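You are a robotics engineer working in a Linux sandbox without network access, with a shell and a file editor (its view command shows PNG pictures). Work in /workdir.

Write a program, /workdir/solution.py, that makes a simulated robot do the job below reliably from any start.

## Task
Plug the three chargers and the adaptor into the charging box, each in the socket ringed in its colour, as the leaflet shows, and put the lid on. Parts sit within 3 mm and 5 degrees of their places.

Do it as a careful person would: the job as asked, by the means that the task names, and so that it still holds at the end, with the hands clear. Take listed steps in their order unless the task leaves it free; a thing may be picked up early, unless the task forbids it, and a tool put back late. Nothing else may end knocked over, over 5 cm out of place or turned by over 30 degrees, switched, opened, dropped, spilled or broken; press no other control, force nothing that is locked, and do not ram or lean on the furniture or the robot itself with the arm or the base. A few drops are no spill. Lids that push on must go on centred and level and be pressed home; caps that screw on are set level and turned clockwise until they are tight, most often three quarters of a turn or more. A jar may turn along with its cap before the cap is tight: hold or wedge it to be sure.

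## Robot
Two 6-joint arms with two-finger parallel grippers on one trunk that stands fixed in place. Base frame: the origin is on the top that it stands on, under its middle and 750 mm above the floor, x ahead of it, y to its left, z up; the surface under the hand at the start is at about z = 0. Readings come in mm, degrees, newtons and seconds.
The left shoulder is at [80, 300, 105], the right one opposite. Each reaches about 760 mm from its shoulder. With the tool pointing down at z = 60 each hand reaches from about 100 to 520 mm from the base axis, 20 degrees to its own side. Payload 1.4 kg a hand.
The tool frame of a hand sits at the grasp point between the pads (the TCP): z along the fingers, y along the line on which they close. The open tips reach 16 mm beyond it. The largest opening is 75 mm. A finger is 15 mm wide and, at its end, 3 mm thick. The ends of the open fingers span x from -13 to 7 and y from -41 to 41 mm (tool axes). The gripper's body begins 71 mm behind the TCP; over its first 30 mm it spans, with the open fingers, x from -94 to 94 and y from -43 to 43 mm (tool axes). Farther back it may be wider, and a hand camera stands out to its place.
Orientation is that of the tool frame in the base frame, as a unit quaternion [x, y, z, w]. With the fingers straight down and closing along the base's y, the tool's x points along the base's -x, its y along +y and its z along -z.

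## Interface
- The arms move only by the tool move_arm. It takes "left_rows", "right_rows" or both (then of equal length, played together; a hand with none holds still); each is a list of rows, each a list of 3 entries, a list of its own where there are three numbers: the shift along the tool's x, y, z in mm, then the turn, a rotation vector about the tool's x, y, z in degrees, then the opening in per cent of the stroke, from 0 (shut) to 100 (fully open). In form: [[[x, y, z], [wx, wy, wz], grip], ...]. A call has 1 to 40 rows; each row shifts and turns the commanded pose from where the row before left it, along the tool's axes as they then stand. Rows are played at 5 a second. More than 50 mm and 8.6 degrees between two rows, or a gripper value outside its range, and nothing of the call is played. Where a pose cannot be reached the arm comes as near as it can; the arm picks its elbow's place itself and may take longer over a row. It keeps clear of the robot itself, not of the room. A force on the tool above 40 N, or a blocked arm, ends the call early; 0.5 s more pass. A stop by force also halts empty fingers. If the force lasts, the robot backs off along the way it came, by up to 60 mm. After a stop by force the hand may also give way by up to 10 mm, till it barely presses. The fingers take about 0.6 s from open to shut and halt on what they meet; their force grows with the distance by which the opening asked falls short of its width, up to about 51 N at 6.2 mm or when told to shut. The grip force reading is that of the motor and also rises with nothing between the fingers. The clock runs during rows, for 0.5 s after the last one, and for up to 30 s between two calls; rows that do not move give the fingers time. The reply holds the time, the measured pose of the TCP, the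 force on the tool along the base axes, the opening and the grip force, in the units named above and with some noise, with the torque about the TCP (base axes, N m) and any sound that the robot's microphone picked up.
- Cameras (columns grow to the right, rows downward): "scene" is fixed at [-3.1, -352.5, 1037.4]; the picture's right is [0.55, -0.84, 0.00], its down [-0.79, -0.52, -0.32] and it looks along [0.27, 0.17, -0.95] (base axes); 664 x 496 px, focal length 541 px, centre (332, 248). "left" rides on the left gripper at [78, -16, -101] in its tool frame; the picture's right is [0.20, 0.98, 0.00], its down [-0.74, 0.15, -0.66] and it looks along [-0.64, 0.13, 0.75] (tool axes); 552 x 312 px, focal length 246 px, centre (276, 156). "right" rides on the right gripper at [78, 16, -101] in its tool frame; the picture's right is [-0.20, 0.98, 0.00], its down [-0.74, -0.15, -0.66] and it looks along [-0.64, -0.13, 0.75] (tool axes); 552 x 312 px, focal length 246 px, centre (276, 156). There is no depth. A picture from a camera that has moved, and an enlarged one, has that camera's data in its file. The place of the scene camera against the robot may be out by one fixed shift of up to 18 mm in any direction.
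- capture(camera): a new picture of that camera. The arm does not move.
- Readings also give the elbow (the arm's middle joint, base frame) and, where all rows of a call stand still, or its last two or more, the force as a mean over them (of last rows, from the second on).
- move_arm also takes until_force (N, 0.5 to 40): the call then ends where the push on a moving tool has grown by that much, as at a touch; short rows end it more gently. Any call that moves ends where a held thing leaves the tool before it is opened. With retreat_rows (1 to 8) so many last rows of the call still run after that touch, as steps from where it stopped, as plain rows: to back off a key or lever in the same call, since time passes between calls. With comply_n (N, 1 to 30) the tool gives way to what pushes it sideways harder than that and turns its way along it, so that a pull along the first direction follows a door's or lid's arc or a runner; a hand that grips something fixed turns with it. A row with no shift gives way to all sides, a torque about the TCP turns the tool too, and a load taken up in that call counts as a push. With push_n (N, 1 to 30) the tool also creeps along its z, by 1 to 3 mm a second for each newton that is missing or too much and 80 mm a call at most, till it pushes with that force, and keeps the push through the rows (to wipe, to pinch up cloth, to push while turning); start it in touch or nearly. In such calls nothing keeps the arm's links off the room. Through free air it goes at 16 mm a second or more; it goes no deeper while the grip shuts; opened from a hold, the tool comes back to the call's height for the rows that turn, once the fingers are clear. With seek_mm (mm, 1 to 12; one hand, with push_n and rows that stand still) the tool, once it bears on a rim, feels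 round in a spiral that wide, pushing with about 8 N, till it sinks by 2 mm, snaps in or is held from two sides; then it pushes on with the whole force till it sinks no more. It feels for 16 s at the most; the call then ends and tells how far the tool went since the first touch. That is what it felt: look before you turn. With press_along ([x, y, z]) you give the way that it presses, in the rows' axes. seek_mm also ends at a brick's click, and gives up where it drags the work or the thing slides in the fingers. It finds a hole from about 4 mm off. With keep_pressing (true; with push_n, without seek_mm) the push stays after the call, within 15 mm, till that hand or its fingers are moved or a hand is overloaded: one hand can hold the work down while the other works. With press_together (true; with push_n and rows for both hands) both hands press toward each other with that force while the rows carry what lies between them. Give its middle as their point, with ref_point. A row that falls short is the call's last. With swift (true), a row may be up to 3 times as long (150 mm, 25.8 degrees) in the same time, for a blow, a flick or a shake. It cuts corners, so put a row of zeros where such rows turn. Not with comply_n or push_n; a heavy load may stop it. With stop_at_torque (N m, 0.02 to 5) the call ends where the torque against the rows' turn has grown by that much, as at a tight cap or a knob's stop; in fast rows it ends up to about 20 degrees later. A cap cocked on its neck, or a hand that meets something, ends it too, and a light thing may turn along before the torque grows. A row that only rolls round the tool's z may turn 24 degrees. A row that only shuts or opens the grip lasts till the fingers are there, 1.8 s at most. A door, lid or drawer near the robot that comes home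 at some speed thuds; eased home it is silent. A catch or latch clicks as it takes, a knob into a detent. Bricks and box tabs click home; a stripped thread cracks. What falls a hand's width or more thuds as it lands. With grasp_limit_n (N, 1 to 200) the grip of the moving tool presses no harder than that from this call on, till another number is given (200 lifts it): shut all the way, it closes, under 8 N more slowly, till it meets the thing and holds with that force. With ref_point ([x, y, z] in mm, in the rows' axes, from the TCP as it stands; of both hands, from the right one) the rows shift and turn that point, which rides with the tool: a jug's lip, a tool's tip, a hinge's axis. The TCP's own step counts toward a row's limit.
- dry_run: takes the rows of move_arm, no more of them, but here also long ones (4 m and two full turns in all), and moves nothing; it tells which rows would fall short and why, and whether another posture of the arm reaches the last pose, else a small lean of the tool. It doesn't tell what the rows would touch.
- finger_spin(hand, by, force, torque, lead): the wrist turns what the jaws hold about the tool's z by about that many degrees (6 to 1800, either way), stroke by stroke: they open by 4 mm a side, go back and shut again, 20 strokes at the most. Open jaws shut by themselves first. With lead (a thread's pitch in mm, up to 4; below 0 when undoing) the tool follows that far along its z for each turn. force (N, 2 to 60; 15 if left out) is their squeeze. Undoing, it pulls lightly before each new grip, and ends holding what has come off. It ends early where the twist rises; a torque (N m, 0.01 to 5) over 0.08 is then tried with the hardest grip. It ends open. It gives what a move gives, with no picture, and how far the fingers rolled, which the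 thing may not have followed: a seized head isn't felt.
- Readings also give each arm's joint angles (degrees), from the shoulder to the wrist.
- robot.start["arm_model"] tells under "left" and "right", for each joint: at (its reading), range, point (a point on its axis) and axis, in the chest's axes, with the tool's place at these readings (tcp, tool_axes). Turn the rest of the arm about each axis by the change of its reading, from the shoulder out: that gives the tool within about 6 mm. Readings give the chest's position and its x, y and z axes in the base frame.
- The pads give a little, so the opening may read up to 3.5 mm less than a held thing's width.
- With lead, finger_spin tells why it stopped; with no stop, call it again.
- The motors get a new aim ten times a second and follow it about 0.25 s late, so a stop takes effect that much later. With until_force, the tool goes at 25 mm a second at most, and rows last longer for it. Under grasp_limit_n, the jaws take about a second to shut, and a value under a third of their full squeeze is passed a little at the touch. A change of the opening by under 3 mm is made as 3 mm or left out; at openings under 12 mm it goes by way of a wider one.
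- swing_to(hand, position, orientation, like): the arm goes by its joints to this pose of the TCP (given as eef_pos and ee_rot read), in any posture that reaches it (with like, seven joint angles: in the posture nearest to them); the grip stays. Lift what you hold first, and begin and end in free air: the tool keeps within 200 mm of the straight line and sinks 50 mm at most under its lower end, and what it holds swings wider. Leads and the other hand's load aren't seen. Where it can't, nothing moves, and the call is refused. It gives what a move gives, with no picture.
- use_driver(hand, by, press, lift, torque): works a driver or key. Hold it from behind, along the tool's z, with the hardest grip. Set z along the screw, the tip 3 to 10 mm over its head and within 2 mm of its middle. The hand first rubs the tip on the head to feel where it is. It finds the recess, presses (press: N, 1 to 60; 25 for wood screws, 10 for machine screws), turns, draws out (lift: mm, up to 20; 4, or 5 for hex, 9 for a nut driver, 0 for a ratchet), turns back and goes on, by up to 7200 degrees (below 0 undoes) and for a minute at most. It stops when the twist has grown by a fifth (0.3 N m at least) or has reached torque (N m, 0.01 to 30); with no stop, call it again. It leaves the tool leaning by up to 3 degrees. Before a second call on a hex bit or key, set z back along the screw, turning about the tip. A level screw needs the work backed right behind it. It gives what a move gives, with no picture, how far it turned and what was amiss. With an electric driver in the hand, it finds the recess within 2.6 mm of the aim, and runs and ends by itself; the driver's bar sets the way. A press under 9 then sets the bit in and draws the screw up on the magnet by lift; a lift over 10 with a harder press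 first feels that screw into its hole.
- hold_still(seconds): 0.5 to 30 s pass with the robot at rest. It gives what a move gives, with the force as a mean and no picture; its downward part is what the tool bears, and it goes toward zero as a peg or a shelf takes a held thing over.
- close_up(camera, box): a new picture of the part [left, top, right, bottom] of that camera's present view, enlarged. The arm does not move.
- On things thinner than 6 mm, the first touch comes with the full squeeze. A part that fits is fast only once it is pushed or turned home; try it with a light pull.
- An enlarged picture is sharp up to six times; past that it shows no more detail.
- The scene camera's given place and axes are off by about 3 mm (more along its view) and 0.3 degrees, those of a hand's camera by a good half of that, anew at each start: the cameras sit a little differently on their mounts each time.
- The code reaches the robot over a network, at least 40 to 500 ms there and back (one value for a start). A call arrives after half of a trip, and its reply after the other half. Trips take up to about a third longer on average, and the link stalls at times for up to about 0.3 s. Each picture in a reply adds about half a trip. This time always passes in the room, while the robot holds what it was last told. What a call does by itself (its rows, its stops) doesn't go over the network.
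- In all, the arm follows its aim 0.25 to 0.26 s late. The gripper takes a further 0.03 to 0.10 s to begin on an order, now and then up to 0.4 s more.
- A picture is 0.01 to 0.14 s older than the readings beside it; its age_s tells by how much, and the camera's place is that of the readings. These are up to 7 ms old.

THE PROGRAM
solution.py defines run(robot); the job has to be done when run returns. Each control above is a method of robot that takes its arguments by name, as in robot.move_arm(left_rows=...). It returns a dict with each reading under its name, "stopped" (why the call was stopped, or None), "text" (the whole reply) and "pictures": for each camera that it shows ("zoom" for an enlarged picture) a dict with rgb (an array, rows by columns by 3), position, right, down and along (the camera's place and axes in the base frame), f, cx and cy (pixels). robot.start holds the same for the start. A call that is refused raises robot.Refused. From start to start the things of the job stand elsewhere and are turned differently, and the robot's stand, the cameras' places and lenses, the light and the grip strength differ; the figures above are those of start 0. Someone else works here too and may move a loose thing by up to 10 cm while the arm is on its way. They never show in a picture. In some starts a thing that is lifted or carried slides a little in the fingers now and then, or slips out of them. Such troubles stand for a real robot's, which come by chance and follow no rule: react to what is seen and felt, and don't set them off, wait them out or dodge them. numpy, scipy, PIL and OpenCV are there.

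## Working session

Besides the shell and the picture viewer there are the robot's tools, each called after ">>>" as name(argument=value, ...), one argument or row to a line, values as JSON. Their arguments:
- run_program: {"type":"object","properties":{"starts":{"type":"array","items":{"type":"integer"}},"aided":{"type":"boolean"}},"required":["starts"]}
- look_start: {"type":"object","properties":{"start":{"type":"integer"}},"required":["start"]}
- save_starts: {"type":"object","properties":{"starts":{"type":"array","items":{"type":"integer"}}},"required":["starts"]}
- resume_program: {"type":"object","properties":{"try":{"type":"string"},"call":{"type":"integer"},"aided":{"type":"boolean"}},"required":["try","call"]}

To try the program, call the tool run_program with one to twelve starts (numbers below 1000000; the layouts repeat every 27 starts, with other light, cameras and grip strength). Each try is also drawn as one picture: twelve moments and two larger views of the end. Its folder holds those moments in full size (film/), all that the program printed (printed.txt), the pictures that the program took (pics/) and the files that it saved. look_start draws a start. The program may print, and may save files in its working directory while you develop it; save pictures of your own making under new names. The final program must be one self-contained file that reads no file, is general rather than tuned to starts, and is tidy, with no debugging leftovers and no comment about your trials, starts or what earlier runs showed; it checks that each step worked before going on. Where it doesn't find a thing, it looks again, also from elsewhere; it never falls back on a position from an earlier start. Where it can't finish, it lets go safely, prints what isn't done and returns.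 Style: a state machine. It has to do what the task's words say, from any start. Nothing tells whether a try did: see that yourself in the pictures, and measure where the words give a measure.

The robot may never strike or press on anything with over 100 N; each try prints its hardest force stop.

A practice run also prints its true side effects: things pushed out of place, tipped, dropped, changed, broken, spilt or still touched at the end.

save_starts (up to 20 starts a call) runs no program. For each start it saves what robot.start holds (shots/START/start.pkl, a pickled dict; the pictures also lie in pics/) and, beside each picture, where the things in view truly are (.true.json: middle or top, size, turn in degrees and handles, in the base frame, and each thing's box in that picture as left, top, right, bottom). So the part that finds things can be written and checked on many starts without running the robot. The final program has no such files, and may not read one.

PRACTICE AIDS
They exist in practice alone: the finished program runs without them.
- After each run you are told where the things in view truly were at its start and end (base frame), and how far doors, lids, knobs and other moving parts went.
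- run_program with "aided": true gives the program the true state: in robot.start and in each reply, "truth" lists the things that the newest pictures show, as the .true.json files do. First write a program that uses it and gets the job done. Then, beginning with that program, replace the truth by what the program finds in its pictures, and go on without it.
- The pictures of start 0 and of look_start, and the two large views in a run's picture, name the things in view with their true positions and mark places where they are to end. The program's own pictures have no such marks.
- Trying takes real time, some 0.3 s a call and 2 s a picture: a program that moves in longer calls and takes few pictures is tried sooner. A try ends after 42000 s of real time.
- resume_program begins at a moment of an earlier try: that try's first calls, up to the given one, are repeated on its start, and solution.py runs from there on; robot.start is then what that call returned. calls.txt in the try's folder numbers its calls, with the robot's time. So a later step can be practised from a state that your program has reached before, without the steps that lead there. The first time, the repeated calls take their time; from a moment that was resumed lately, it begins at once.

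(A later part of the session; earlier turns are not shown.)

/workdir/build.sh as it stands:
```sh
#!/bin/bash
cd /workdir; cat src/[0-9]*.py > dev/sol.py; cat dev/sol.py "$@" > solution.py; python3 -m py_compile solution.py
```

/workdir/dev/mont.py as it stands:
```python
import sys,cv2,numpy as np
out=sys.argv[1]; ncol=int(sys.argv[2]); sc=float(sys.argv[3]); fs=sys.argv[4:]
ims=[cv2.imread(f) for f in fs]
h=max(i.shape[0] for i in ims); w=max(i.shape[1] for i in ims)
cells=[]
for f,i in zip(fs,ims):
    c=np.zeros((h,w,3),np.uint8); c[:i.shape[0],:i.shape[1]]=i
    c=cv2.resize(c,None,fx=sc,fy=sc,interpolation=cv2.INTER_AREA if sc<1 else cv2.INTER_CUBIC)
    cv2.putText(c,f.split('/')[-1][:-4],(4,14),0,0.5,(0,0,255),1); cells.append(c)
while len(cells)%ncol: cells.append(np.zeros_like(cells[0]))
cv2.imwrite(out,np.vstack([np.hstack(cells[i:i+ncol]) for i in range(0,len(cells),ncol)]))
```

>>> run_program(
  starts=[424,433,435,436,438,439,440,441],
  aided=true,
)

```text
start 424: the program ran to its end; ended at 447 s after 257 calls; force stops 0; side effects: none; picture: runs/079_start424/film.png
truly, at the start (base frame, mm): blue charger middle [152.0, -176.0, 13.0], turned 6.0 degrees; black charger middle [358.0, -482.0, 17.0], turned 82.0 degrees; pink charger middle [157.0, -472.0, 14.0], turned 177.0 degrees; grey adaptor middle [432.0, -13.0, 20.0], turned 118.0 degrees; charging box lid middle [330.0, 119.0, 18.0], turned -2.0 degrees; camera body middle [337.0, 334.0, 18.0], turned -78.0 degrees; battery cover middle [350.0, 250.0, 8.0], turned -105.0 degrees; charger holder middle [320.0, -355.0, 14.0], turned -90.0 degrees; charging box cord middle [543.0, -348.0, 21.0]; camera battery middle [230.0, 260.0, 14.0], turned -15.0 degrees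; steel thumb nut middle [225.0, 350.0, 8.0], turned 90.0 degrees; charging box middle [270.0, -120.0, 41.0], turned -90.0 degrees; leaflet middle [559.0, 490.0, 133.0], turned -90.0 degrees; leaflet middle [598.0, -68.0, 133.0], turned -91.0 degrees
truly, at the end (base frame, mm): blue charger middle [152.0, -176.0, 13.0], turned 6.0 degrees; black charger middle [358.0, -482.0, 17.0], turned 82.0 degrees; pink charger middle [157.0, -472.0, 14.0], turned 177.0 degrees; grey adaptor middle [432.0, -13.0, 20.0], turned 118.0 degrees; charging box lid middle [269.0, -120.0, 94.0], turned -90.0 degrees; charger holder middle [320.0, -355.0, 14.0], turned -90.0 degrees; steel thumb nut middle [225.0, 350.0, 8.0], turned 90.0 degrees; camera body middle [337.0, 334.0, 18.0], turned -78.0 degrees; camera battery middle [230.0, 260.0, 14.0], turned -15.0 degrees; battery cover middle [350.0, 250.0, 8.0], turned -105.0 degrees; charging box middle [270.0, -120.0, 41.0], turned -90.0 degrees; charging box cord middle [543.0, -348.0, 21.0]; leaflet middle [559.0, 490.0, 133.0], turned -90.0 degrees; charging box plug middle [687.0, -420.0, 160.0], turned -90.0 degrees
setback check_lid the lid does not lie centred and flat on the box; setback check_lid the lid does not lie centred and flat on the box;

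start 433: the program ran to its end; ended at 509 s after 269 calls; force stops 0; side effects: none; picture: runs/079_start433/film.png
truly, at the start (base frame, mm): blue charger middle [458.0, -254.0, 35.0], turned -174.0 degrees; black charger middle [141.0, 32.0, 17.0], turned 17.0 degrees; pink charger middle [149.0, -67.0, 14.0], turned 107.0 degrees; grey adaptor middle [381.0, 46.0, 20.0], turned -68.0 degrees; charging box lid middle [338.0, 211.0, 18.0], turned 178.0 degrees; battery cover middle [350.0, 350.0, 8.0], turned -105.0 degrees; charger holder middle [343.0, -267.0, 14.0], turned -84.0 degrees; camera body middle [337.0, 434.0, 18.0], turned -78.0 degrees; charging box cord middle [543.0, -248.0, 21.0]; steel thumb nut middle [225.0, 450.0, 8.0], turned 90.0 degrees; charging box plug middle [687.0, -320.0, 160.0], turned -90.0 degrees; charging box middle [270.0, -20.0, 41.0], turned -90.0 degrees; leaflet middle [598.0, 35.0, 133.0], turned -89.0 degrees; leaflet middle [559.0, 590.0, 133.0], turned -90.0 degrees
truly, at the end (base frame, mm): blue charger middle [458.0, -254.0, 35.0], turned -174.0 degrees; black charger middle [141.0, 32.0, 17.0], turned 17.0 degrees; pink charger middle [149.0, -67.0, 14.0], turned 107.0 degrees; grey adaptor middle [381.0, 46.0, 20.0], turned -68.0 degrees; charging box lid middle [270.0, -20.0, 94.0], turned 90.0 degrees; steel thumb nut middle [225.0, 450.0, 8.0], turned 90.0 degrees; camera battery middle [230.0, 360.0, 14.0], turned -15.0 degrees; charger holder middle [343.0, -267.0, 14.0], turned -84.0 degrees; camera body middle [337.0, 434.0, 18.0], turned -78.0 degrees; battery cover middle [350.0, 350.0, 8.0], turned -105.0 degrees; wrist cuff middle [235.0, 740.0, 44.0], turned -82.0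 degrees; charging box cord middle [543.0, -248.0, 21.0]; charging box middle [270.0, -20.0, 41.0], turned -90.0 degrees; leaflet middle [559.0, 590.0, 133.0], turned -90.0 degrees; charging box plug middle [687.0, -320.0, 160.0], turned -90.0 degrees
setback take the lid part is not where it was; setback check_lid the lid does not lie centred and flat on the box; setback check_lid the lid does not lie centred and flat on the box;

start 435: the program ran to its end; ended at 284 s after 153 calls; force stops 0; side effects: none; picture: runs/079_start435/film.png
truly, at the start (base frame, mm): blue charger middle [430.0, 115.0, 13.0], turned 88.0 degrees; black charger middle [242.0, -283.0, 17.0], turned -171.0 degrees; pink charger middle [127.0, 18.0, 14.0], turned 114.0 degrees; grey adaptor middle [160.0, -203.0, 23.0], turned 24.0 degrees; charging box lid middle [268.0, 319.0, 18.0], turned 12.0 degrees; battery cover middle [350.0, 450.0, 8.0], turned -105.0 degrees; charger holder middle [320.0, -155.0, 14.0], turned -90.0 degrees; charging box cord middle [543.0, -148.0, 21.0]; leaflet middle [590.0, 136.0, 133.0], turned -87.0 degrees; camera battery middle [230.0, 460.0, 14.0], turned -15.0 degrees; charging box middle [270.0, 80.0, 41.0], turned -90.0 degrees; camera body middle [337.0, 534.0, 18.0], turned -78.0 degrees; steel thumb nut middle [225.0, 550.0, 8.0], turned 90.0 degrees; leaflet middle [559.0, 690.0, 133.0], turned -90.0 degrees
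truly, at the end (base frame, mm): blue charger middle [430.0, 115.0, 13.0], turned 88.0 degrees; black charger middle [242.0, -283.0, 17.0], turned -171.0 degrees; pink charger middle [127.0, 18.0, 14.0], turned 114.0 degrees; grey adaptor middle [160.0, -203.0, 23.0], turned 24.0 degrees; charging box lid middle [270.0, 80.0, 94.0], turned -90.0 degrees; camera battery middle [230.0, 460.0, 14.0], turned -15.0 degrees; steel thumb nut middle [225.0, 550.0, 8.0], turned 90.0 degrees; battery cover middle [350.0, 450.0, 8.0], turned -105.0 degrees; camera body middle [337.0, 534.0, 18.0], turned -78.0 degrees; charger holder middle [320.0, -155.0, 14.0], turned -90.0 degrees; charging box cord middle [543.0, -148.0, 21.0]; charging box middle [270.0, 80.0, 41.0], turned -90.0 degrees; leaflet middle [559.0, 690.0, 133.0], turned -90.0 degrees
setback check_lid the lid does not lie centred and flat on the box;

start 436: the program ran to its end; ended at 294 s after 164 calls; force stops 0; side effects: none; picture: runs/079_start436/film.png
truly, at the start (base frame, mm): blue charger middle [148.0, 36.0, 13.0], turned 31.0 degrees; black charger middle [129.0, -114.0, 17.0], turned 25.0 degrees; pink charger middle [448.0, 135.0, 14.0], turned -17.0 degrees; grey adaptor middle [268.0, -272.0, 20.0], turned 173.0 degrees; charging box lid middle [294.0, 307.0, 18.0], turned -5.0 degrees; charger holder middle [320.0, -155.0, 14.0], turned -90.0 degrees; battery cover middle [350.0, 450.0, 8.0], turned -105.0 degrees; charging box cord middle [543.0, -148.0, 21.0]; leaflet middle [596.0, 163.0, 133.0], turned -92.0 degrees; charging box middle [270.0, 80.0, 41.0], turned -90.0 degrees; camera body middle [337.0, 534.0, 18.0], turned -78.0 degrees; steel thumb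 nut middle [225.0, 550.0, 8.0], turned 90.0 degrees; leaflet middle [559.0, 690.0, 133.0], turned -90.0 degrees
truly, at the end (base frame, mm): blue charger middle [148.0, 36.0, 13.0], turned 31.0 degrees; black charger middle [129.0, -114.0, 17.0], turned 25.0 degrees; pink charger middle [448.0, 135.0, 14.0], turned -17.0 degrees; grey adaptor middle [268.0, -272.0, 20.0], turned 173.0 degrees; charging box lid middle [270.0, 79.0, 94.0], turned -90.0 degrees; camera battery middle [230.0, 460.0, 14.0], turned -15.0 degrees; steel thumb nut middle [225.0, 550.0, 8.0], turned 90.0 degrees; battery cover middle [350.0, 450.0, 8.0], turned -105.0 degrees; camera body middle [337.0, 534.0, 18.0], turned -78.0 degrees; charger holder middle [320.0, -155.0, 14.0], turned -90.0 degrees; charging box cord middle [543.0, -148.0, 21.0]; charging box middle [270.0, 80.0, 41.0], turned -90.0 degrees; leaflet middle [559.0, 690.0, 133.0], turned -90.0 degrees
setback check_lid the lid does not lie centred and flat on the box;

start 438: the program ran to its end; ended at 283 s after 177 calls; force stops 0; side effects: none; picture: runs/079_start438/film.png
truly, at the start (base frame, mm): blue charger middle [87.0, -126.0, 13.0], turned 46.0 degrees; black charger middle [416.0, 168.0, 17.0], turned -13.0 degrees; pink charger middle [407.0, -3.0, 14.0], turned 151.0 degrees; grey adaptor middle [235.0, -277.0, 20.0], turned 101.0 degrees; charging box lid middle [331.0, 326.0, 18.0], turned -10.0 degrees; battery cover middle [350.0, 450.0, 8.0], turned -105.0 degrees; charger holder middle [320.0, -155.0, 14.0], turned -90.0 degrees; charging box cord middle [543.0, -148.0, 21.0]; leaflet middle [589.0, 130.0, 133.0], turned -88.0 degrees; charging box middle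 [270.0, 80.0, 41.0], turned -90.0 degrees; camera body middle [337.0, 534.0, 18.0], turned -78.0 degrees; charging box plug middle [687.0, -220.0, 160.0], turned -90.0 degrees; steel thumb nut middle [225.0, 550.0, 8.0], turned 90.0 degrees; leaflet middle [559.0, 690.0, 133.0], turned -90.0 degrees
truly, at the end (base frame, mm): blue charger middle [87.0, -126.0, 13.0], turned 46.0 degrees; black charger middle [416.0, 168.0, 17.0], turned -13.0 degrees; pink charger middle [407.0, -3.0, 14.0], turned 151.0 degrees; grey adaptor middle [235.0, -277.0, 20.0], turned 101.0 degrees; charging box lid middle [271.0, 80.0, 94.0], turned -90.0 degrees; camera battery middle [230.0, 460.0, 14.0], turned -15.0 degrees; steel thumb nut middle [225.0, 550.0, 8.0], turned 90.0 degrees; battery cover middle [350.0, 450.0, 8.0], turned -105.0 degrees; camera body middle [337.0, 534.0, 18.0], turned -78.0 degrees; charger holder middle [320.0, -155.0, 14.0], turned -90.0 degrees; charging box cord middle [543.0, -148.0, 21.0]; wrist cuff middle [235.0, 840.0, 44.0], turned -82.0 degrees; charging box middle [270.0, 80.0, 41.0], turned -90.0 degrees; leaflet middle [559.0, 690.0, 133.0], turned -90.0 degrees
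setback check_lid the lid does not lie centred and flat on the box;

start 439: the program ran to its end; ended at 306 s after 191 calls; force stops 0; side effects: none; picture: runs/079_start439/film.png
truly, at the start (base frame, mm): blue charger middle [140.0, -28.0, 13.0], turned 34.0 degrees; black charger middle [201.0, -213.0, 17.0], turned 5.0 degrees; pink charger middle [166.0, 163.0, 14.0], turned -25.0 degrees; grey adaptor middle [321.0, -265.0, 20.0], turned 86.0 degrees; charging box lid middle [267.0, 318.0, 18.0], turned -8.0 degrees; battery cover middle [350.0, 450.0, 8.0], turned -105.0 degrees; charger holder middle [320.0, -155.0, 14.0], turned -90.0 degrees; charging box cord middle [543.0, -148.0, 21.0]; leaflet middle [583.0, 110.0, 133.0], turned -90.0 degrees; charging box middle [270.0, 80.0, 41.0], turned -90.0 degrees; camera body middle [337.0, 534.0, 18.0], turned -78.0 degrees; charging box plug middle [687.0, -220.0, 160.0], turned -90.0 degrees; leaflet middle [559.0, 690.0, 133.0], turned -90.0 degrees
truly, at the end (base frame, mm): blue charger middle [140.0, -28.0, 13.0], turned 34.0 degrees; black charger middle [201.0, -213.0, 17.0], turned 5.0 degrees; pink charger middle [166.0, 163.0, 14.0], turned -25.0 degrees; grey adaptor middle [321.0, -265.0, 20.0], turned 86.0 degrees; charging box lid middle [270.0, 80.0, 94.0], turned -90.0 degrees; camera battery middle [230.0, 460.0, 14.0], turned -15.0 degrees; steel thumb nut middle [225.0, 550.0, 8.0], turned 90.0 degrees; battery cover middle [350.0, 450.0, 8.0], turned -105.0 degrees; camera body middle [337.0, 534.0, 18.0], turned -78.0 degrees; charger holder middle [320.0, -155.0, 14.0], turned -90.0 degrees; charging box cord middle [543.0, -148.0, 21.0]; charging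 box middle [270.0, 80.0, 41.0], turned -90.0 degrees; leaflet middle [559.0, 690.0, 133.0], turned -90.0 degrees
setback check_lid the lid does not lie centred and flat on the box; setback take the lid part is not where it was;

start 440: the program ran to its end; ended at 459 s after 243 calls; force stops 0; side effects: none; picture: runs/079_start440/film.png
truly, at the start (base frame, mm): blue charger middle [409.0, -161.0, 13.0], turned 0.0 degrees; black charger middle [393.0, -442.0, 17.0], turned -68.0 degrees; pink charger middle [146.0, -245.0, 14.0], turned 59.0 degrees; grey adaptor middle [201.0, -463.0, 20.0], turned -35.0 degrees; charging box lid middle [264.0, 123.0, 18.0], turned 7.0 degrees; camera body middle [337.0, 334.0, 18.0], turned -78.0 degrees; battery cover middle [350.0, 250.0, 8.0], turned -105.0 degrees; charger holder middle [320.0, -355.0, 14.0], turned -90.0 degrees; charging box cord middle [543.0, -348.0, 21.0]; camera battery middle [230.0, 260.0, 14.0], turned -15.0 degrees; steel thumb nut middle [225.0, 350.0, 8.0], turned 90.0 degrees; charging box middle [270.0, -120.0, 41.0], turned -90.0 degrees; leaflet middle [559.0, 490.0, 133.0], turned -90.0 degrees; leaflet middle [596.0, -100.0, 133.0], turned -90.0 degrees; charging box plug middle [687.0, -420.0, 160.0], turned -90.0 degrees
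truly, at the end (base frame, mm): blue charger middle [409.0, -161.0, 13.0], turned 0.0 degrees; black charger middle [393.0, -442.0, 17.0], turned -68.0 degrees; pink charger middle [146.0, -245.0, 14.0], turned 59.0 degrees; grey adaptor middle [201.0, -463.0, 20.0], turned -35.0 degrees; charging box lid middle [270.0, -121.0, 94.0], turned -90.0 degrees; charger holder middle [320.0, -355.0, 14.0], turned -90.0 degrees; steel thumb nut middle [225.0, 350.0, 8.0], turned 90.0 degrees; camera body middle [337.0, 334.0, 18.0], turned -78.0 degrees; camera battery middle [230.0, 260.0, 14.0], turned -15.0 degrees; charging box middle [270.0, -120.0, 41.0], turned -90.0 degrees; battery cover middle [350.0, 250.0, 8.0], turned -105.0 degrees; charging box cord middle [543.0, -348.0, 21.0]; leaflet middle [559.0, 490.0, 133.0], turned -90.0 degrees; charging box plug middle [687.0, -420.0, 160.0], turned -90.0 degrees; leaflet middle [596.0, -100.0, 133.0], turned -90.0 degrees
setback take the right arm was stopped in row 5 (right hand): the held thing left the tool; the commanded pose is now the measured one; setback withdraw the lid part has slipped out; setback take the lid part is not where it was; setback check_lid the lid does not lie centred and flat on the box;

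start 441: the program ran to its end; ended at 322 s after 200 calls; force stops 0; side effects: none; picture: runs/079_start441/film.png
truly, at the start (base frame, mm): blue charger middle [388.0, -202.0, 13.0], turned 91.0 degrees; black charger middle [425.0, -405.0, 17.0], turned 129.0 degrees; pink charger middle [385.0, -327.0, 14.0], turned -96.0 degrees; grey adaptor middle [48.0, -496.0, 20.0], turned 81.0 degrees; charging box lid middle [338.0, -68.0, 18.0], turned -6.0 degrees; leaflet middle [559.0, 290.0, 133.0], turned -90.0 degrees; charging box middle [270.0, -320.0, 41.0], turned -90.0 degrees; leaflet middle [596.0, -273.0, 133.0], turned -90.0 degrees; camera body middle [337.0, 134.0, 18.0], turned -78.0 degrees; camera bracket middle [356.0, 488.0, 9.0], turned -96.0 degrees; wrist cuff middle [235.0, 440.0, 44.0], turned -82.0 degrees; steel thumb nut middle [225.0, 150.0, 8.0], turned 90.0 degrees; battery cover middle [350.0, 50.0, 8.0], turned -105.0 degrees; charger holder middle [320.0, -555.0, 14.0], turned -90.0 degrees; marker block middle [240.0, 535.0, 16.0], turned -100.0 degrees; camera battery middle [230.0, 60.0, 14.0], turned -15.0 degrees
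truly, at the end (base frame, mm): blue charger middle [388.0, -202.0, 13.0], turned 91.0 degrees; black charger middle [425.0, -405.0, 17.0], turned 129.0 degrees; pink charger middle [385.0, -327.0, 14.0], turned -96.0 degrees; grey adaptor middle [48.0, -496.0, 20.0], turned 81.0 degrees; charging box lid middle [270.0, -320.0, 94.0], turned -90.0 degrees; wrist cuff middle [235.0, 440.0, 44.0], turned -82.0 degrees; charging box middle [270.0, -320.0, 41.0], turned -90.0 degrees; marker block middle [240.0, 535.0, 16.0], turned -100.0 degrees; camera bracket middle [356.0, 488.0, 9.0], turned -96.0 degrees; charger holder middle [320.0, -555.0, 14.0], turned -90.0 degrees; steel thumb nut middle [225.0, 150.0, 8.0], turned 90.0 degrees; leaflet middle [596.0, -273.0, 133.0], turned -90.0 degrees; camera body middle [337.0, 134.0, 18.0], turned -78.0 degrees; charging box cord middle [543.0, -548.0, 21.0]; leaflet middle [559.0, 290.0, 133.0], turned -90.0 degrees; camera battery middle [230.0, 60.0, 14.0], turned -15.0 degrees
setback check_lid the lid does not lie centred and flat on the box;
```

```bash
cd /workdir; for s in 424 433 440; do echo "## $s"; grep -E "OFFSET|OVERLOOK lid|errors|== take" runs/079_start$s/log.txt | cut -c1-170; done; grep -h "OVERLOOK.*none" runs/07[789]_*/log.txt | wc -l; ./build.sh && cp solution.py dev/clean_080.py && ./build.sh dev/tail.py
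```

```text
## 424
[33]    errors [ 0.2  0.8  0.5  3.3  0.2 -2.1] [14.2  2.4  0.7] [ 0.5 -0.6  0. ] [ 0.3 -0.2 -0.5] res  [1.5 0.3]
[44] OFFSET (0, 7)
[44] == take lid left w12.0 tilt -16 q[-36.   8.  27.  39.   8. -31.] t=81 real=88
[84]    OVERLOOK lid seen [ 0.4  7.1 -0.3] true [0. 7. 0.] err [ 0.4  0.1 -0.3]
[102]    errors [ 1.5  1.5 -0.4 -0.5 -1.4  3.4] [ 1.  -3.6  0.3] [-0.  -0.7  0. ] [-0.5 -1.4  0.5] res  [3.4 0.7]
[107] == take lid right w12.0 tilt -8 q[ 42.   4.  13.  69.   8. -49.] t=203 real=176
[143] == take lid right w12.0 tilt -4 q[ 75.  17.  15.  54.   3. -17.] t=259 real=216
[177]    OVERLOOK lid seen [-0.   8.1 -0.2] true [0. 8. 0.] err [-0.   0.1 -0.2]
[186] == take lid right w12.0 tilt -7 q[ 43.   3.  14.  68.   7. -48.] t=331 real=274
[217] == take lid right w12.0 tilt -2 q[ 75.  17.  14.  56.   3. -17.] t=384 real=312
[257]    OVERLOOK lid seen [-0.4  0.2 -0.4] true [-1.  0.  0.] err [ 0.6  0.2 -0.4]
## 433
[34]    errors [-0.1  0.1  0.2  3.1 -0.6  1.5] [14.9  2.5 -1.6] [ 0.5 -0.1 -0. ] [-1.4  0.2  0.3] res  [2.3 0.4]
[46] OFFSET (0, -7)
[46] == take lid left w12.0 tilt -8 q[-18.   7.  27.  45.   3. -18.] t=98 real=101
[68] == take lid left w12.0 tilt -8 q[-21.  -9.  43.  45.   2. -21.] t=138 real=126
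[106]    OVERLOOK lid seen [ 0.5 -9.   0.2] true [ 0. -8.  0.] err [ 0.5 -1.   0.2]
[123]    errors [-1.2  0.3  1.1  1.6  1.2 -1.9] [ 6.1 -1.9  4.3] [-0.8 -0.  -0. ] [ 0.1  0.  -1.2] res  [4.8 1.5]
[129] == take lid right w12.0 tilt -8 q[ 55.  16.  -2.  67.   5. -33.] t=258 real=217
[159] == take lid right w12.0 tilt -4 q[-11.  24.   6.  54.   0. -10.] t=312 real=256
[194]    OVERLOOK lid seen [-0.1 -7.2 -0. ] true [-1. -7.  0.] err [ 0.9 -0.2 -0. ]
[203] == take lid right w12.0 tilt -8 q[ 55.  17.  -3.  68.   6. -34.] t=391 real=320
[232] == take lid right w12.0 tilt -3 q[-11.  25.   5.  54.   0. -10.] t=442 real=361
[269]    OVERLOOK lid seen [ 0.2 -1.  -0. ] true [0. 0. 0.] err [ 0.2 -1.  -0. ]
## 440
[40]    errors [-0.4  0.6  0.3  0.9  0.8 -0.6] [ 6.2 -1.6 -2.7] [-0.4 -1.  -0. ] [-1.   2.  -0.3] res  [1.9 0.6]
[51] OFFSET (4.5, 0)
[51] == take lid right w12.0 tilt -12 q[ 65.  47. -33.  68. -10.  58.] t=98 real=110
[85] == take lid right w12.0 tilt -12 q[ 65.  46. -32.  68. -10.  58.] t=162 real=147
[107] == take lid right w12.0 tilt 0 q[  82.   39.  -20.   68.    0. -105.] t=209 real=174
[165]    OVERLOOK lid seen [ 5.2 -0.4 -0. ] true [4. 0. 3.] err [ 1.2 -0.4 -3. ]
[174] == take lid right w12.0 tilt -5 q[ 47.   2.  14.  67.   1. -43.] t=335 real=284
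[206] == take lid right w12.0 tilt -4 q[ 76.   7.  26.  51.   1. -14.] t=393 real=326
[243]    OVERLOOK lid seen [-0.1 -0.5 -0.3] true [ 0. -1.  0.] err [-0.1  0.5 -0.3]
0
```

>>> run_program(
  starts=[446,442,443,444,445,421,431,434],
  aided=true,
)

```text
start 446: the program ran to its end; ended at 820 s after 511 calls; force stops 0; side effects: none; picture: runs/080_start446/film.png
truly, at the start (base frame, mm): blue charger middle [392.0, -413.0, 13.0], turned 135.0 degrees; black charger middle [134.0, -435.0, 17.0], turned -40.0 degrees; pink charger middle [385.0, -309.0, 14.0], turned -105.0 degrees; grey adaptor middle [132.0, -647.0, 25.0], turned 58.0 degrees; charging box lid middle [245.0, -87.0, 18.0], turned -12.0 degrees; leaflet middle [559.0, 290.0, 133.0], turned -90.0 degrees; charging box middle [270.0, -320.0, 41.0], turned -90.0 degrees; leaflet middle [598.0, -290.0, 133.0], turned -90.0 degrees; camera body middle [337.0, 134.0, 18.0], turned -78.0 degrees; camera bracket middle [356.0, 488.0, 9.0], turned -96.0 degrees; steel thumb nut middle [225.0, 150.0, 8.0], turned 90.0 degrees; battery cover middle [350.0, 50.0, 8.0], turned -105.0 degrees; camera battery middle [230.0, 60.0, 14.0], turned -15.0 degrees; charging box cord middle [543.0, -548.0, 21.0]; charger holder middle [259.0, -585.0, 14.0], turned -89.0 degrees
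truly, at the end (base frame, mm): charging box lid middle [270.0, -321.0, 94.0], turned 90.0 degrees; charging box middle [270.0, -320.0, 41.0], turned -90.0 degrees; camera bracket middle [356.0, 488.0, 9.0], turned -96.0 degrees; charger holder middle [259.0, -585.0, 14.0], turned -90.0 degrees; steel thumb nut middle [225.0, 150.0, 8.0], turned 90.0 degrees; leaflet middle [598.0, -290.0, 133.0], turned -90.0 degrees; charging box cord middle [543.0, -548.0, 21.0]; camera body middle [337.0, 134.0, 18.0], turned -78.0 degrees; leaflet middle [559.0, 290.0, 133.0], turned -90.0 degrees; camera battery middle [230.0, 60.0, 14.0], turned -15.0 degrees

start 442: the program ran to its end; ended at 790 s after 483 calls; force stops 0; side effects: none; picture: runs/080_start442/film.png
truly, at the start (base frame, mm): blue charger middle [380.0, 144.0, 13.0], turned 141.0 degrees; black charger middle [104.0, 124.0, 17.0], turned 45.0 degrees; pink charger middle [355.0, -263.0, 14.0], turned -171.0 degrees; grey adaptor middle [404.0, -5.0, 20.0], turned -25.0 degrees; charging box lid middle [308.0, 290.0, 18.0], turned -1.0 degrees; battery cover middle [350.0, 450.0, 8.0], turned -105.0 degrees; charger holder middle [320.0, -155.0, 14.0], turned -90.0 degrees; charging box cord middle [543.0, -148.0, 21.0]; leaflet middle [603.0, 160.0, 133.0], turned -90.0 degrees; charging box middle [270.0, 80.0, 41.0], turned -90.0 degrees; camera body middle [337.0, 534.0, 18.0], turned -78.0 degrees; steel thumb nut middle [225.0, 550.0, 8.0], turned 90.0 degrees; leaflet middle [559.0, 690.0, 133.0], turned -90.0 degrees
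truly, at the end (base frame, mm): blue charger middle [270.0, 168.0, 42.0], turned -90.0 degrees; charging box lid middle [270.0, 80.0, 94.0], turned -90.0 degrees; camera battery middle [230.0, 460.0, 14.0], turned -15.0 degrees; steel thumb nut middle [225.0, 550.0, 8.0], turned 90.0 degrees; battery cover middle [350.0, 450.0, 8.0], turned -105.0 degrees; camera body middle [337.0, 534.0, 18.0], turned -78.0 degrees; charger holder middle [321.0, -148.0, 14.0], turned -91.0 degrees; charging box middle [270.0, 80.0, 41.0], turned -90.0 degrees; charging box cord middle [543.0, -148.0, 21.0]; leaflet middle [559.0, 690.0, 133.0], turned -90.0 degrees
setback set_down the left arm was stopped in row 22 (left hand): the held thing left the tool; the commanded pose is now the measured one; setback withdraw the blue part has slipped out;

start 443: the program ran to its end; ended at 791 s after 500 calls; force stops 0; side effects: none; picture: runs/080_start443/film.png
truly, at the start (base frame, mm): blue charger middle [384.0, -186.0, 13.0], turned 141.0 degrees; black charger middle [121.0, -133.0, 17.0], turned -146.0 degrees; pink charger middle [408.0, -108.0, 14.0], turned 135.0 degrees; grey adaptor middle [310.0, -452.0, 20.0], turned -98.0 degrees; charging box lid middle [246.0, 111.0, 18.0], turned -9.0 degrees; camera body middle [337.0, 334.0, 18.0], turned -78.0 degrees; battery cover middle [350.0, 250.0, 8.0], turned -105.0 degrees; charger holder middle [320.0, -355.0, 14.0], turned -90.0 degrees; charging box cord middle [543.0, -348.0, 21.0]; camera battery middle [230.0, 260.0, 14.0], turned -15.0 degrees; charging box middle [270.0, -120.0, 41.0], turned -90.0 degrees; leaflet middle [559.0, 490.0, 133.0], turned -90.0 degrees; leaflet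 middle [578.0, -42.0, 133.0], turned -92.0 degrees
truly, at the end (base frame, mm): charging box lid middle [270.0, -120.0, 94.0], turned 90.0 degrees; charger holder middle [320.0, -353.0, 14.0], turned -90.0 degrees; steel thumb nut middle [225.0, 350.0, 8.0], turned 90.0 degrees; camera body middle [337.0, 334.0, 18.0], turned -78.0 degrees; camera battery middle [230.0, 260.0, 14.0], turned -15.0 degrees; charging box middle [270.0, -120.0, 41.0], turned -90.0 degrees; battery cover middle [350.0, 250.0, 8.0], turned -105.0 degrees; charging box cord middle [543.0, -348.0, 21.0]; leaflet middle [559.0, 490.0, 133.0], turned -90.0 degrees; charging box plug middle [687.0, -420.0, 160.0], turned -90.0 degrees
setback set_down the right arm was stopped in row 11 (right hand): the held thing left the tool; the commanded pose is now the measured one; setback withdraw the black part has slipped out;

start 444: the program ran to its end; ended at 793 s after 455 calls; force stops 0; side effects: none; picture: runs/080_start444/film.png
truly, at the start (base frame, mm): blue charger middle [88.0, 44.0, 13.0], turned -5.0 degrees; black charger middle [132.0, 131.0, 17.0], turned -66.0 degrees; pink charger middle [57.0, -86.0, 14.0], turned 63.0 degrees; grey adaptor middle [430.0, 107.0, 20.0], turned 133.0 degrees; charging box lid middle [319.0, 330.0, 18.0], turned -1.0 degrees; battery cover middle [350.0, 450.0, 8.0], turned -105.0 degrees; charger holder middle [320.0, -155.0, 14.0], turned -90.0 degrees; charging box cord middle [543.0, -148.0, 21.0]; leaflet middle [598.0, 145.0, 133.0], turned -90.0 degrees; camera battery middle [230.0, 460.0, 14.0], turned -15.0 degrees; charging box middle [270.0, 80.0, 41.0], turned -90.0 degrees; camera body middle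 [337.0, 534.0, 18.0], turned -78.0 degrees; charging box plug middle [687.0, -220.0, 160.0], turned -90.0 degrees; steel thumb nut middle [225.0, 550.0, 8.0], turned 90.0 degrees; leaflet middle [559.0, 690.0, 133.0], turned -90.0 degrees
truly, at the end (base frame, mm): charging box lid middle [270.0, 80.0, 94.0], turned -90.0 degrees; camera battery middle [230.0, 460.0, 14.0], turned -15.0 degrees; battery cover middle [350.0, 450.0, 8.0], turned -105.0 degrees; camera body middle [337.0, 534.0, 18.0], turned -78.0 degrees; charger holder middle [320.0, -153.0, 14.0], turned -90.0 degrees; charging box cord middle [543.0, -148.0, 21.0]; charging box middle [270.0, 80.0, 41.0], turned -90.0 degrees; wrist cuff middle [235.0, 840.0, 44.0], turned -82.0 degrees; leaflet middle [559.0, 690.0, 133.0], turned -90.0 degrees

start 445: the program ran to its end; ended at 1113 s after 703 calls; force stops 0; side effects: none; picture: runs/080_start445/film.png
truly, at the start (base frame, mm): blue charger middle [400.0, -187.0, 13.0], turned -75.0 degrees; black charger middle [394.0, -371.0, 17.0], turned 175.0 degrees; pink charger middle [98.0, -599.0, 14.0], turned 153.0 degrees; grey adaptor middle [202.0, -509.0, 26.0], turned -163.0 degrees; charging box lid middle [217.0, -83.0, 18.0], turned -176.0 degrees; leaflet middle [559.0, 290.0, 133.0], turned -90.0 degrees; charging box middle [270.0, -320.0, 41.0], turned -90.0 degrees; leaflet middle [596.0, -274.0, 133.0], turned -88.0 degrees; camera body middle [337.0, 134.0, 18.0], turned -78.0 degrees; camera bracket middle [356.0, 488.0, 9.0], turned -96.0 degrees; wrist cuff middle [235.0, 440.0, 44.0], turned -82.0 degrees; steel thumb nut middle [225.0, 150.0, 8.0], turned 90.0 degrees; battery cover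 middle [350.0, 50.0, 8.0], turned -105.0 degrees; charger holder middle [320.0, -555.0, 14.0], turned -90.0 degrees; camera battery middle [230.0, 60.0, 14.0], turned -15.0 degrees; charging box cord middle [543.0, -548.0, 21.0]
truly, at the end (base frame, mm): charging box lid middle [270.0, -320.0, 94.0], turned 90.0 degrees; wrist cuff middle [235.0, 440.0, 44.0], turned -82.0 degrees; charging box middle [270.0, -320.0, 41.0], turned -90.0 degrees; camera bracket middle [356.0, 488.0, 9.0], turned -96.0 degrees; charger holder middle [321.0, -555.0, 14.0], turned -90.0 degrees; steel thumb nut middle [225.0, 150.0, 8.0], turned 90.0 degrees; leaflet middle [596.0, -274.0, 133.0], turned -88.0 degrees; charging box cord middle [543.0, -548.0, 21.0]; camera body middle [337.0, 134.0, 18.0], turned -78.0 degrees; leaflet middle [559.0, 290.0, 133.0], turned -90.0 degrees; camera battery middle [230.0, 60.0, 14.0], turned -15.0 degrees
setback set_down the right arm was stopped in row 6 (right hand): the held thing left the tool; the commanded pose is now the measured one; setback withdraw the black part has slipped out; setback set_down the right arm was stopped in row 7 (right hand): the held thing left the tool; the commanded pose is now the measured one; setback withdraw the black part has slipped out; setback choose the black part cannot be taken where it lies;

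start 421: the program ran to its end; ended at 909 s after 513 calls; force stops 0; side effects: none; picture: runs/080_start421/film.png
truly, at the start (base frame, mm): blue charger middle [386.0, -555.0, 35.0], turned 180.0 degrees; black charger middle [64.0, -599.0, 17.0], turned -27.0 degrees; pink charger middle [346.0, -271.0, 14.0], turned 76.0 degrees; charging box lid middle [261.0, -80.0, 18.0], turned -13.0 degrees; leaflet middle [509.0, 290.0, 133.0], turned -90.0 degrees; leaflet middle [530.0, -226.0, 133.0], turned -91.0 degrees; charging box middle [220.0, -320.0, 41.0], turned -90.0 degrees; camera body middle [287.0, 134.0, 18.0], turned -78.0 degrees; camera bracket middle [306.0, 488.0, 9.0], turned -96.0 degrees; battery cover middle [300.0, 50.0, 8.0], turned -105.0 degrees; charging box cord middle [493.0, -548.0, 21.0]; charger holder middle [270.0, -555.0, 14.0], turned -90.0 degrees; camera battery middle [180.0, 60.0, 14.0], turned -15.0 degrees
truly, at the end (base frame, mm): blue charger middle [220.0, -232.0, 42.0], turned -90.0 degrees; charging box lid middle [221.0, -319.0, 94.0], turned -90.0 degrees; charging box middle [220.0, -320.0, 41.0], turned -90.0 degrees; camera bracket middle [306.0, 488.0, 9.0], turned -96.0 degrees; charger holder middle [270.0, -554.0, 14.0], turned -91.0 degrees; leaflet middle [530.0, -226.0, 133.0], turned -91.0 degrees; charging box cord middle [493.0, -548.0, 21.0]; leaflet middle [509.0, 290.0, 133.0], turned -90.0 degrees; camera body middle [287.0, 134.0, 18.0], turned -78.0 degrees; camera battery middle [180.0, 60.0, 14.0], turned -15.0 degrees

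start 431: the program ran to its end; ended at 1285 s after 793 calls; force stops 0; side effects: none; picture: runs/080_start431/film.png
truly, at the start (base frame, mm): blue charger middle [135.0, -604.0, 13.0], turned 178.0 degrees; black charger middle [417.0, -464.0, 17.0], turned -51.0 degrees; pink charger middle [236.0, -591.0, 14.0], turned 31.0 degrees; grey adaptor middle [99.0, -509.0, 20.0], turned -144.0 degrees; charging box lid middle [253.0, -181.0, 18.0], turned 11.0 degrees; camera bracket middle [356.0, 388.0, 9.0], turned -96.0 degrees; leaflet middle [559.0, 190.0, 133.0], turned -90.0 degrees; wrist cuff middle [235.0, 340.0, 44.0], turned -82.0 degrees; leaflet middle [576.0, -385.0, 133.0], turned -90.0 degrees; charging box middle [270.0, -420.0, 41.0], turned -90.0 degrees; battery cover middle [350.0, -50.0, 8.0], turned -105.0 degrees; camera body middle [337.0, 34.0, 18.0], turned -78.0 degrees; steel thumb nut middle [225.0, 50.0, 8.0], turned 90.0 degrees; camera battery middle [230.0, -40.0, 14.0], turned -15.0 degrees; charger holder middle [320.0, -655.0, 14.0], turned -90.0 degrees; charging box cord middle [543.0, -648.0, 21.0]
truly, at the end (base frame, mm): charging box lid middle [270.0, -420.0, 94.0], turned -90.0 degrees; charging box middle [270.0, -420.0, 41.0], turned -90.0 degrees; marker block middle [240.0, 435.0, 16.0], turned -100.0 degrees; wrist cuff middle [235.0, 340.0, 44.0], turned -82.0 degrees; camera bracket middle [356.0, 388.0, 9.0], turned -96.0 degrees; leaflet middle [576.0, -385.0, 133.0], turned -90.0 degrees; charger holder middle [320.0, -655.0, 14.0], turned -92.0 degrees; camera battery middle [230.0, -40.0, 14.0], turned -15.0 degrees; battery cover middle [350.0, -50.0, 8.0], turned -105.0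 degrees; charging box cord middle [543.0, -648.0, 21.0]; steel thumb nut middle [225.0, 50.0, 8.0], turned 90.0 degrees
setback set_down the right arm was stopped in row 26 (right hand): the held thing left the tool; the commanded pose is now the measured one; setback withdraw the black part has slipped out; setback set_down the right arm was stopped in row 12 (right hand): the held thing left the tool; the commanded pose is now the measured one; setback withdraw the black part has slipped out; setback insert the right arm was stopped in row 9 (right hand): the held thing left the tool; the commanded pose is now the measured one; setback withdraw the grey part has slipped out;

start 434: the program ran to its end; ended at 998 s after 565 calls; force stops 0; side effects: none; picture: runs/080_start434/film.png
truly, at the start (base frame, mm): blue charger middle [277.0, -638.0, 13.0], turned 63.0 degrees; black charger middle [156.0, -498.0, 17.0], turned -98.0 degrees; pink charger middle [1.0, -572.0, 14.0], turned -163.0 degrees; grey adaptor middle [354.0, -307.0, 20.0], turned -57.0 degrees; charging box lid middle [257.0, -83.0, 18.0], turned -7.0 degrees; leaflet middle [510.0, 290.0, 133.0], turned -90.0 degrees; leaflet middle [544.0, -280.0, 133.0], turned -90.0 degrees; charging box middle [220.0, -320.0, 41.0], turned -90.0 degrees; camera body middle [287.0, 134.0, 18.0], turned -78.0 degrees; camera bracket middle [306.0, 488.0, 9.0], turned -96.0 degrees; battery cover middle [300.0, 50.0, 8.0], turned -105.0 degrees; steel thumb nut middle [175.0, 150.0, 8.0], turned 90.0 degrees; charging box cord middle [493.0, -548.0, 21.0]; charger holder middle [264.0, -553.0, 14.0], turned -90.0 degrees; camera battery middle [180.0, 60.0, 14.0], turned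 -15.0 degrees
truly, at the end (base frame, mm): charging box lid middle [221.0, -320.0, 94.0], turned -90.0 degrees; charging box middle [220.0, -320.0, 41.0], turned -90.0 degrees; camera bracket middle [306.0, 488.0, 9.0], turned -96.0 degrees; charger holder middle [264.0, -556.0, 14.0], turned -91.0 degrees; leaflet middle [544.0, -280.0, 133.0], turned -90.0 degrees; steel thumb nut middle [175.0, 150.0, 8.0], turned 90.0 degrees; charging box cord middle [493.0, -548.0, 21.0]; leaflet middle [510.0, 290.0, 133.0], turned -90.0 degrees; camera battery middle [180.0, 60.0, 14.0], turned -15.0 degrees
setback set_down the grey part met something on its way down;
```

```bash
cd /workdir; for d in runs/080_*; do echo "## $d"; awk '/== sight_box/{p=1} p' $d/log.txt | grep -E "OVERLOOK|lid_miss|fit (box|lid) m" | grep -E -B1 "OVERLOOK" | grep -v '^--' | cut -c1-125; done; cat dev/verdict.py | head -30; python3 dev/verdict.py 080
```

```text
## runs/080_start421
[451]   fit box m0.23 sh0.14 st0.73 li0.62 moved [0.1 5.1 8.4] [-1.  -1.4  0. ] err [3.5 2.2 7.7]
[451]    OVERLOOK box [-3.8 13.6 15.9]
[511]   fit lid m0.51 sh0.27 st0.87 li0.99 moved [ 0.4 -0.6 -0. ] [0.7 0.  0.2] err [-1.3 10.1 91.4]
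[511]    OVERLOOK lid seen [ 0.9  0.4 -0.4] true [1. 1. 0.] err [-0.1 -0.6 -0.4]
## runs/080_start431
[744]   fit box m0.50 sh0.58 st0.75 li0.83 moved [-2.4  4.5  2.7] [0.1 0.1 0.4] err [-1.1  0.1  3.1]
[744]    OVERLOOK box [-2.4  4.5  2.8]
[791]   fit lid m0.77 sh1.00 st0.85 li0.95 moved [ 0.8 -0.4 -0.3] [0.  1.3 0.1] err [-0.5 -0.2 78.6]
[791]    OVERLOOK lid seen [ 0.8 -0.4 -0.3] true [0. 0. 0.] err [ 0.8 -0.4 -0.3]
## runs/080_start434
[525]   fit box m0.13 sh0.05 st0.54 li0.72 moved [-0.2  2.2  0.7] [ 0.6 -0.1  0.1] err [-2.4  1.9  0.5]
[525]    OVERLOOK box none
## runs/080_start442
[444]   fit box m0.55 sh0.57 st0.76 li0.92 moved [0.3 2.1 0.4] [0.8 0.  0.1] err [-0.6  0.9  0.2]
[444]    OVERLOOK box [0.3 2.1 0.4]
[483]   fit lid m0.79 sh1.00 st0.86 li0.96 moved [ 0.1 -0.2  0.3] [-0.2  0.4 -0.4] err [-0.6  0.5 75.7]
[483]    OVERLOOK lid seen [ 0.1 -0.2  0.3] true [0. 0. 0.] err [ 0.1 -0.2  0.3]
## runs/080_start443
[450]   fit box m0.51 sh0.56 st0.73 li0.90 moved [ 1.2  0.6 -2.4] [-0.1 -0.2  0. ] err [ 0.7 -2.8 -3.3]
[450]    OVERLOOK box [ 1.2  0.6 -2.4]
[500]   fit lid m0.76 sh1.00 st0.86 li0.92 moved [ 0.7 -0.5 -0.5] [ 0.3  1.3 -0.3] err [ 1.  -2.2 71.8]
[500]    OVERLOOK lid seen [ 0.7 -0.5 -0.5] true [0. 0. 0.] err [ 0.7 -0.5 -0.5]
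## runs/080_start444
[415]   fit box m0.48 sh0.45 st0.77 li0.84 moved [-1.1  1.1  2.2] [ 0.3 -0.3 -0.2] err [-0.8  0.9  1.6]
[415]    OVERLOOK box [-0.9  1.2  2. ]
[455]   fit lid m0.76 sh1.00 st0.84 li0.96 moved [ 0.3  0.8 -0.4] [-0.1  1.6  0.2] err [-0.7  1.9 76.8]
[455]    OVERLOOK lid seen [ 0.3  0.8 -0.4] true [0. 0. 0.] err [ 0.3  0.8 -0.4]
## runs/080_start445
[661]   fit box m0.37 sh0.13 st0.87 li0.90 moved [-1.   1.6  0.9] [-0.4 -0.2  0.3] err [-0.1 -0.6  0.9]
[661]    OVERLOOK box [-1.3  1.5  1.8]
[703]   fit lid m0.66 sh0.96 st0.75 li0.97 moved [ 1.4 -0.1 -0.5] [0.6 1.5 0.2] err [ 0.7  0.  77.1]
[703]    OVERLOOK lid seen [ 1.4 -0.1 -0.5] true [0. 0. 0.] err [ 1.4 -0.1 -0.5]
## runs/080_start446
[451]   fit box m0.44 sh0.26 st0.85 li0.80 moved [-3.3  3.9  1.9] [-0.2  0.1 -0.3] err [-0.4 -1.9  1.9]
[451]    OVERLOOK box [-3.4  4.   2.1]
[511]   fit lid m0.67 sh0.89 st0.79 li0.95 moved [ 1.  -1.4 -0.5] [0.4 1.4 0.1] err [-0.1 -1.2 77.1]
[511]    OVERLOOK lid seen [ 1.  -1.4 -0.5] true [ 0. -1.  0.] err [ 1.  -0.4 -0.5]
import sys,glob,re; sys.path.insert(0,'/workdir/dev')
from snap import *
Z={'blue charger':(88,42),'black charger':(36,46),'pink charger':(-16,44),'grey adaptor':(-84,43),'charging box lid':(0,94)}
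for d in sorted(sum([glob.glob(f'/workdir/runs/{a}*') for a in sys.argv[1:]],[])):
    fs=sorted(glob.glob(d+'/snap_*.bin'),key=lambda f:int(f.split('snap_')[1].split('_')[0]))
    if not fs: continue
    j=load(fs[-1]); t=j.truth; b=np.array(t['charging box']['centre']); out=''
    for n,(y,z) in Z.items():
        e=np.array(t[n]['centre'])-[b[0],b[1]+y,z]; out+=f" {n.split()[0][:4]}{'' if np.abs(e).max()<1.5 else e.round().astype(int).tolist()}"
    if not __import__("os").path.exists(d+"/log.txt"): print(d,"NO LOG"); continue
    log=open(d+'/log.txt').read()
    F=[np.linalg.norm(np.array(x.split(),float)) for x in re.findall(r'move \{[^}]*\} \[([^\]]*)\]',log)]
    print(d.split('/')[-1],out,'| waiting',len(j.waiting),'setbacks',log.count('SETBACK'),'press_top',log.count('== press_top'),'takes',log.count('== take'),f'maxF {max(F+[0]):.0f}','EXC'*('Traceback' in log))
080_start421  blue blac pink grey char | waiting 0 setbacks 0 press_top 0 takes 11 maxF 22 
080_start431  blue blac pink grey char | waiting 0 setbacks 6 press_top 1 takes 21 maxF 32 
080_start434  blue blac pink grey char | waiting 0 setbacks 1 press_top 2 takes 13 maxF 30 
080_start442  blue blac pink grey char | waiting 1 setbacks 2 press_top 0 takes 12 maxF 21 
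080_start443  blue blac pink grey char | waiting 0 setbacks 2 press_top 0 takes 12 maxF 31 
080_start444  blue blac pink grey char | waiting 1 setbacks 0 press_top 0 takes 12 maxF 23 
080_start445  blue blac pink grey char | waiting 0 setbacks 5 press_top 0 takes 16 maxF 27 
080_start446  blue blac pink grey char | waiting 0 setbacks 0 press_top 1 takes 12 maxF 31 
```

```bash
cd /workdir && for d in runs/080_*; do echo "## $d"; awk '/== sight_box/{p=1} /OVERLOOK box/{p=0} p' $d/log.txt | grep "fit box" | cut -c1-120; done; ls runs/080_start434/f5[12]*box.jpg;  python3 dev/mont.py view/m.jpg 2 0.75 $(ls runs/080_start434/f5[12]*box.jpg | tail -3 | head -2) $(ls runs/080_start421/f44*box.jpg | tail -2)
```

```text
## runs/080_start421
[445]   fit box m0.47 sh0.45 st0.77 li0.87 moved [-3.8 13.6 15.9] [-0.2 -0.5  0.2] err [-0.5 10.7 15.2]
[448]   fit box m0.38 sh0.34 st0.73 li0.84 moved [-3.2 11.8 13.8] [-0.2 -0.5  0.1] err [ 0.2  9.  13.2]
[451]   fit box m0.23 sh0.14 st0.73 li0.62 moved [0.1 5.1 8.4] [-1.  -1.4  0. ] err [3.5 2.2 7.7]
## runs/080_start431
[738]   fit box m0.39 sh0.30 st0.73 li0.84 moved [-2.3  4.4  2.5] [0.  0.1 0.3] err [-1.   0.1  2.9]
[741]   fit box m0.52 sh0.57 st0.78 li0.83 moved [-2.4  4.5  2.8] [0.1 0.1 0.4] err [-1.1  0.2  3.1]
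[744]   fit box m0.50 sh0.58 st0.75 li0.83 moved [-2.4  4.5  2.7] [0.1 0.1 0.4] err [-1.1  0.1  3.1]
## runs/080_start434
[519]   fit box m0.46 sh0.42 st0.75 li0.86 moved [ 3.7 -4.3 -5.9] [ 0.4  0.2 -0.2] err [ 1.5 -4.6 -6.1]
[522]   fit box m0.42 sh0.37 st0.74 li0.84 moved [ 3.8 -4.8 -6.1] [ 0.3  0.2 -0.2] err [ 1.6 -5.  -6.3]
[525]   fit box m0.13 sh0.05 st0.54 li0.72 moved [-0.2  2.2  0.7] [ 0.6 -0.1  0.1] err [-2.4  1.9  0.5]
## runs/080_start442
[438]   fit box m0.55 sh0.57 st0.76 li0.92 moved [0.3 2.1 0.4] [0.8 0.  0.1] err [-0.6  0.9  0.2]
[441]   fit box m0.54 sh0.53 st0.77 li0.91 moved [0.4 2.1 0.3] [0.7 0.  0.1] err [-0.5  0.8  0. ]
[444]   fit box m0.55 sh0.57 st0.76 li0.92 moved [0.3 2.1 0.4] [0.8 0.  0.1] err [-0.6  0.9  0.2]
## runs/080_start443
[444]   fit box m0.52 sh0.56 st0.73 li0.90 moved [ 1.2  0.6 -2.4] [-0.1 -0.2  0. ] err [ 0.7 -2.8 -3.3]
[447]   fit box m0.44 sh0.38 st0.75 li0.84 moved [ 1.6  0.3 -3.6] [-0.1 -0.2  0.1] err [ 1.2 -3.1 -4.5]
[450]   fit box m0.51 sh0.56 st0.73 li0.90 moved [ 1.2  0.6 -2.4] [-0.1 -0.2  0. ] err [ 0.7 -2.8 -3.3]
## runs/080_start444
[409]   fit box m0.50 sh0.54 st0.75 li0.84 moved [-0.9  1.2  2. ] [ 0.3 -0.3 -0.1] err [-0.6  1.   1.4]
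[412]   fit box m0.50 sh0.50 st0.77 li0.84 moved [-0.8  1.3  1.5] [ 0.3 -0.3 -0.1] err [-0.4  1.1  0.8]
[415]   fit box m0.48 sh0.45 st0.77 li0.84 moved [-1.1  1.1  2.2] [ 0.3 -0.3 -0.2] err [-0.8  0.9  1.6]
## runs/080_start445
[655]   fit box m0.51 sh0.48 st0.77 li0.89 moved [-1.3  1.5  1.8] [-0.8 -0.3  0.1] err [-0.4 -0.7  1.7]
[658]   fit box m0.43 sh0.33 st0.75 li0.88 moved [-1.3  1.5  1.6] [-0.7 -0.3  0.1] err [-0.4 -0.7  1.5]
[661]   fit box m0.37 sh0.13 st0.87 li0.90 moved [-1.   1.6  0.9] [-0.4 -0.2  0.3] err [-0.1 -0.6  0.9]
## runs/080_start446
[445]   fit box m0.51 sh0.47 st0.79 li0.86 moved [-3.4  4.   2.1] [-0.1  0.  -0.2] err [-0.5 -1.8  2. ]
[448]   fit box m0.42 sh0.32 st0.76 li0.86 moved [-3.1  3.7  1.5] [-0.1  0.1 -0.3] err [-0.1 -2.1  1.4]
[451]   fit box m0.44 sh0.26 st0.85 li0.80 moved [-3.3  3.9  1.9] [-0.2  0.1 -0.3] err [-0.4 -1.9  1.9]
runs/080_start434/f511_fit_box.jpg
runs/080_start434/f519_fit_box.jpg
runs/080_start434/f522_fit_box.jpg
runs/080_start434/f525_fit_box.jpg
```

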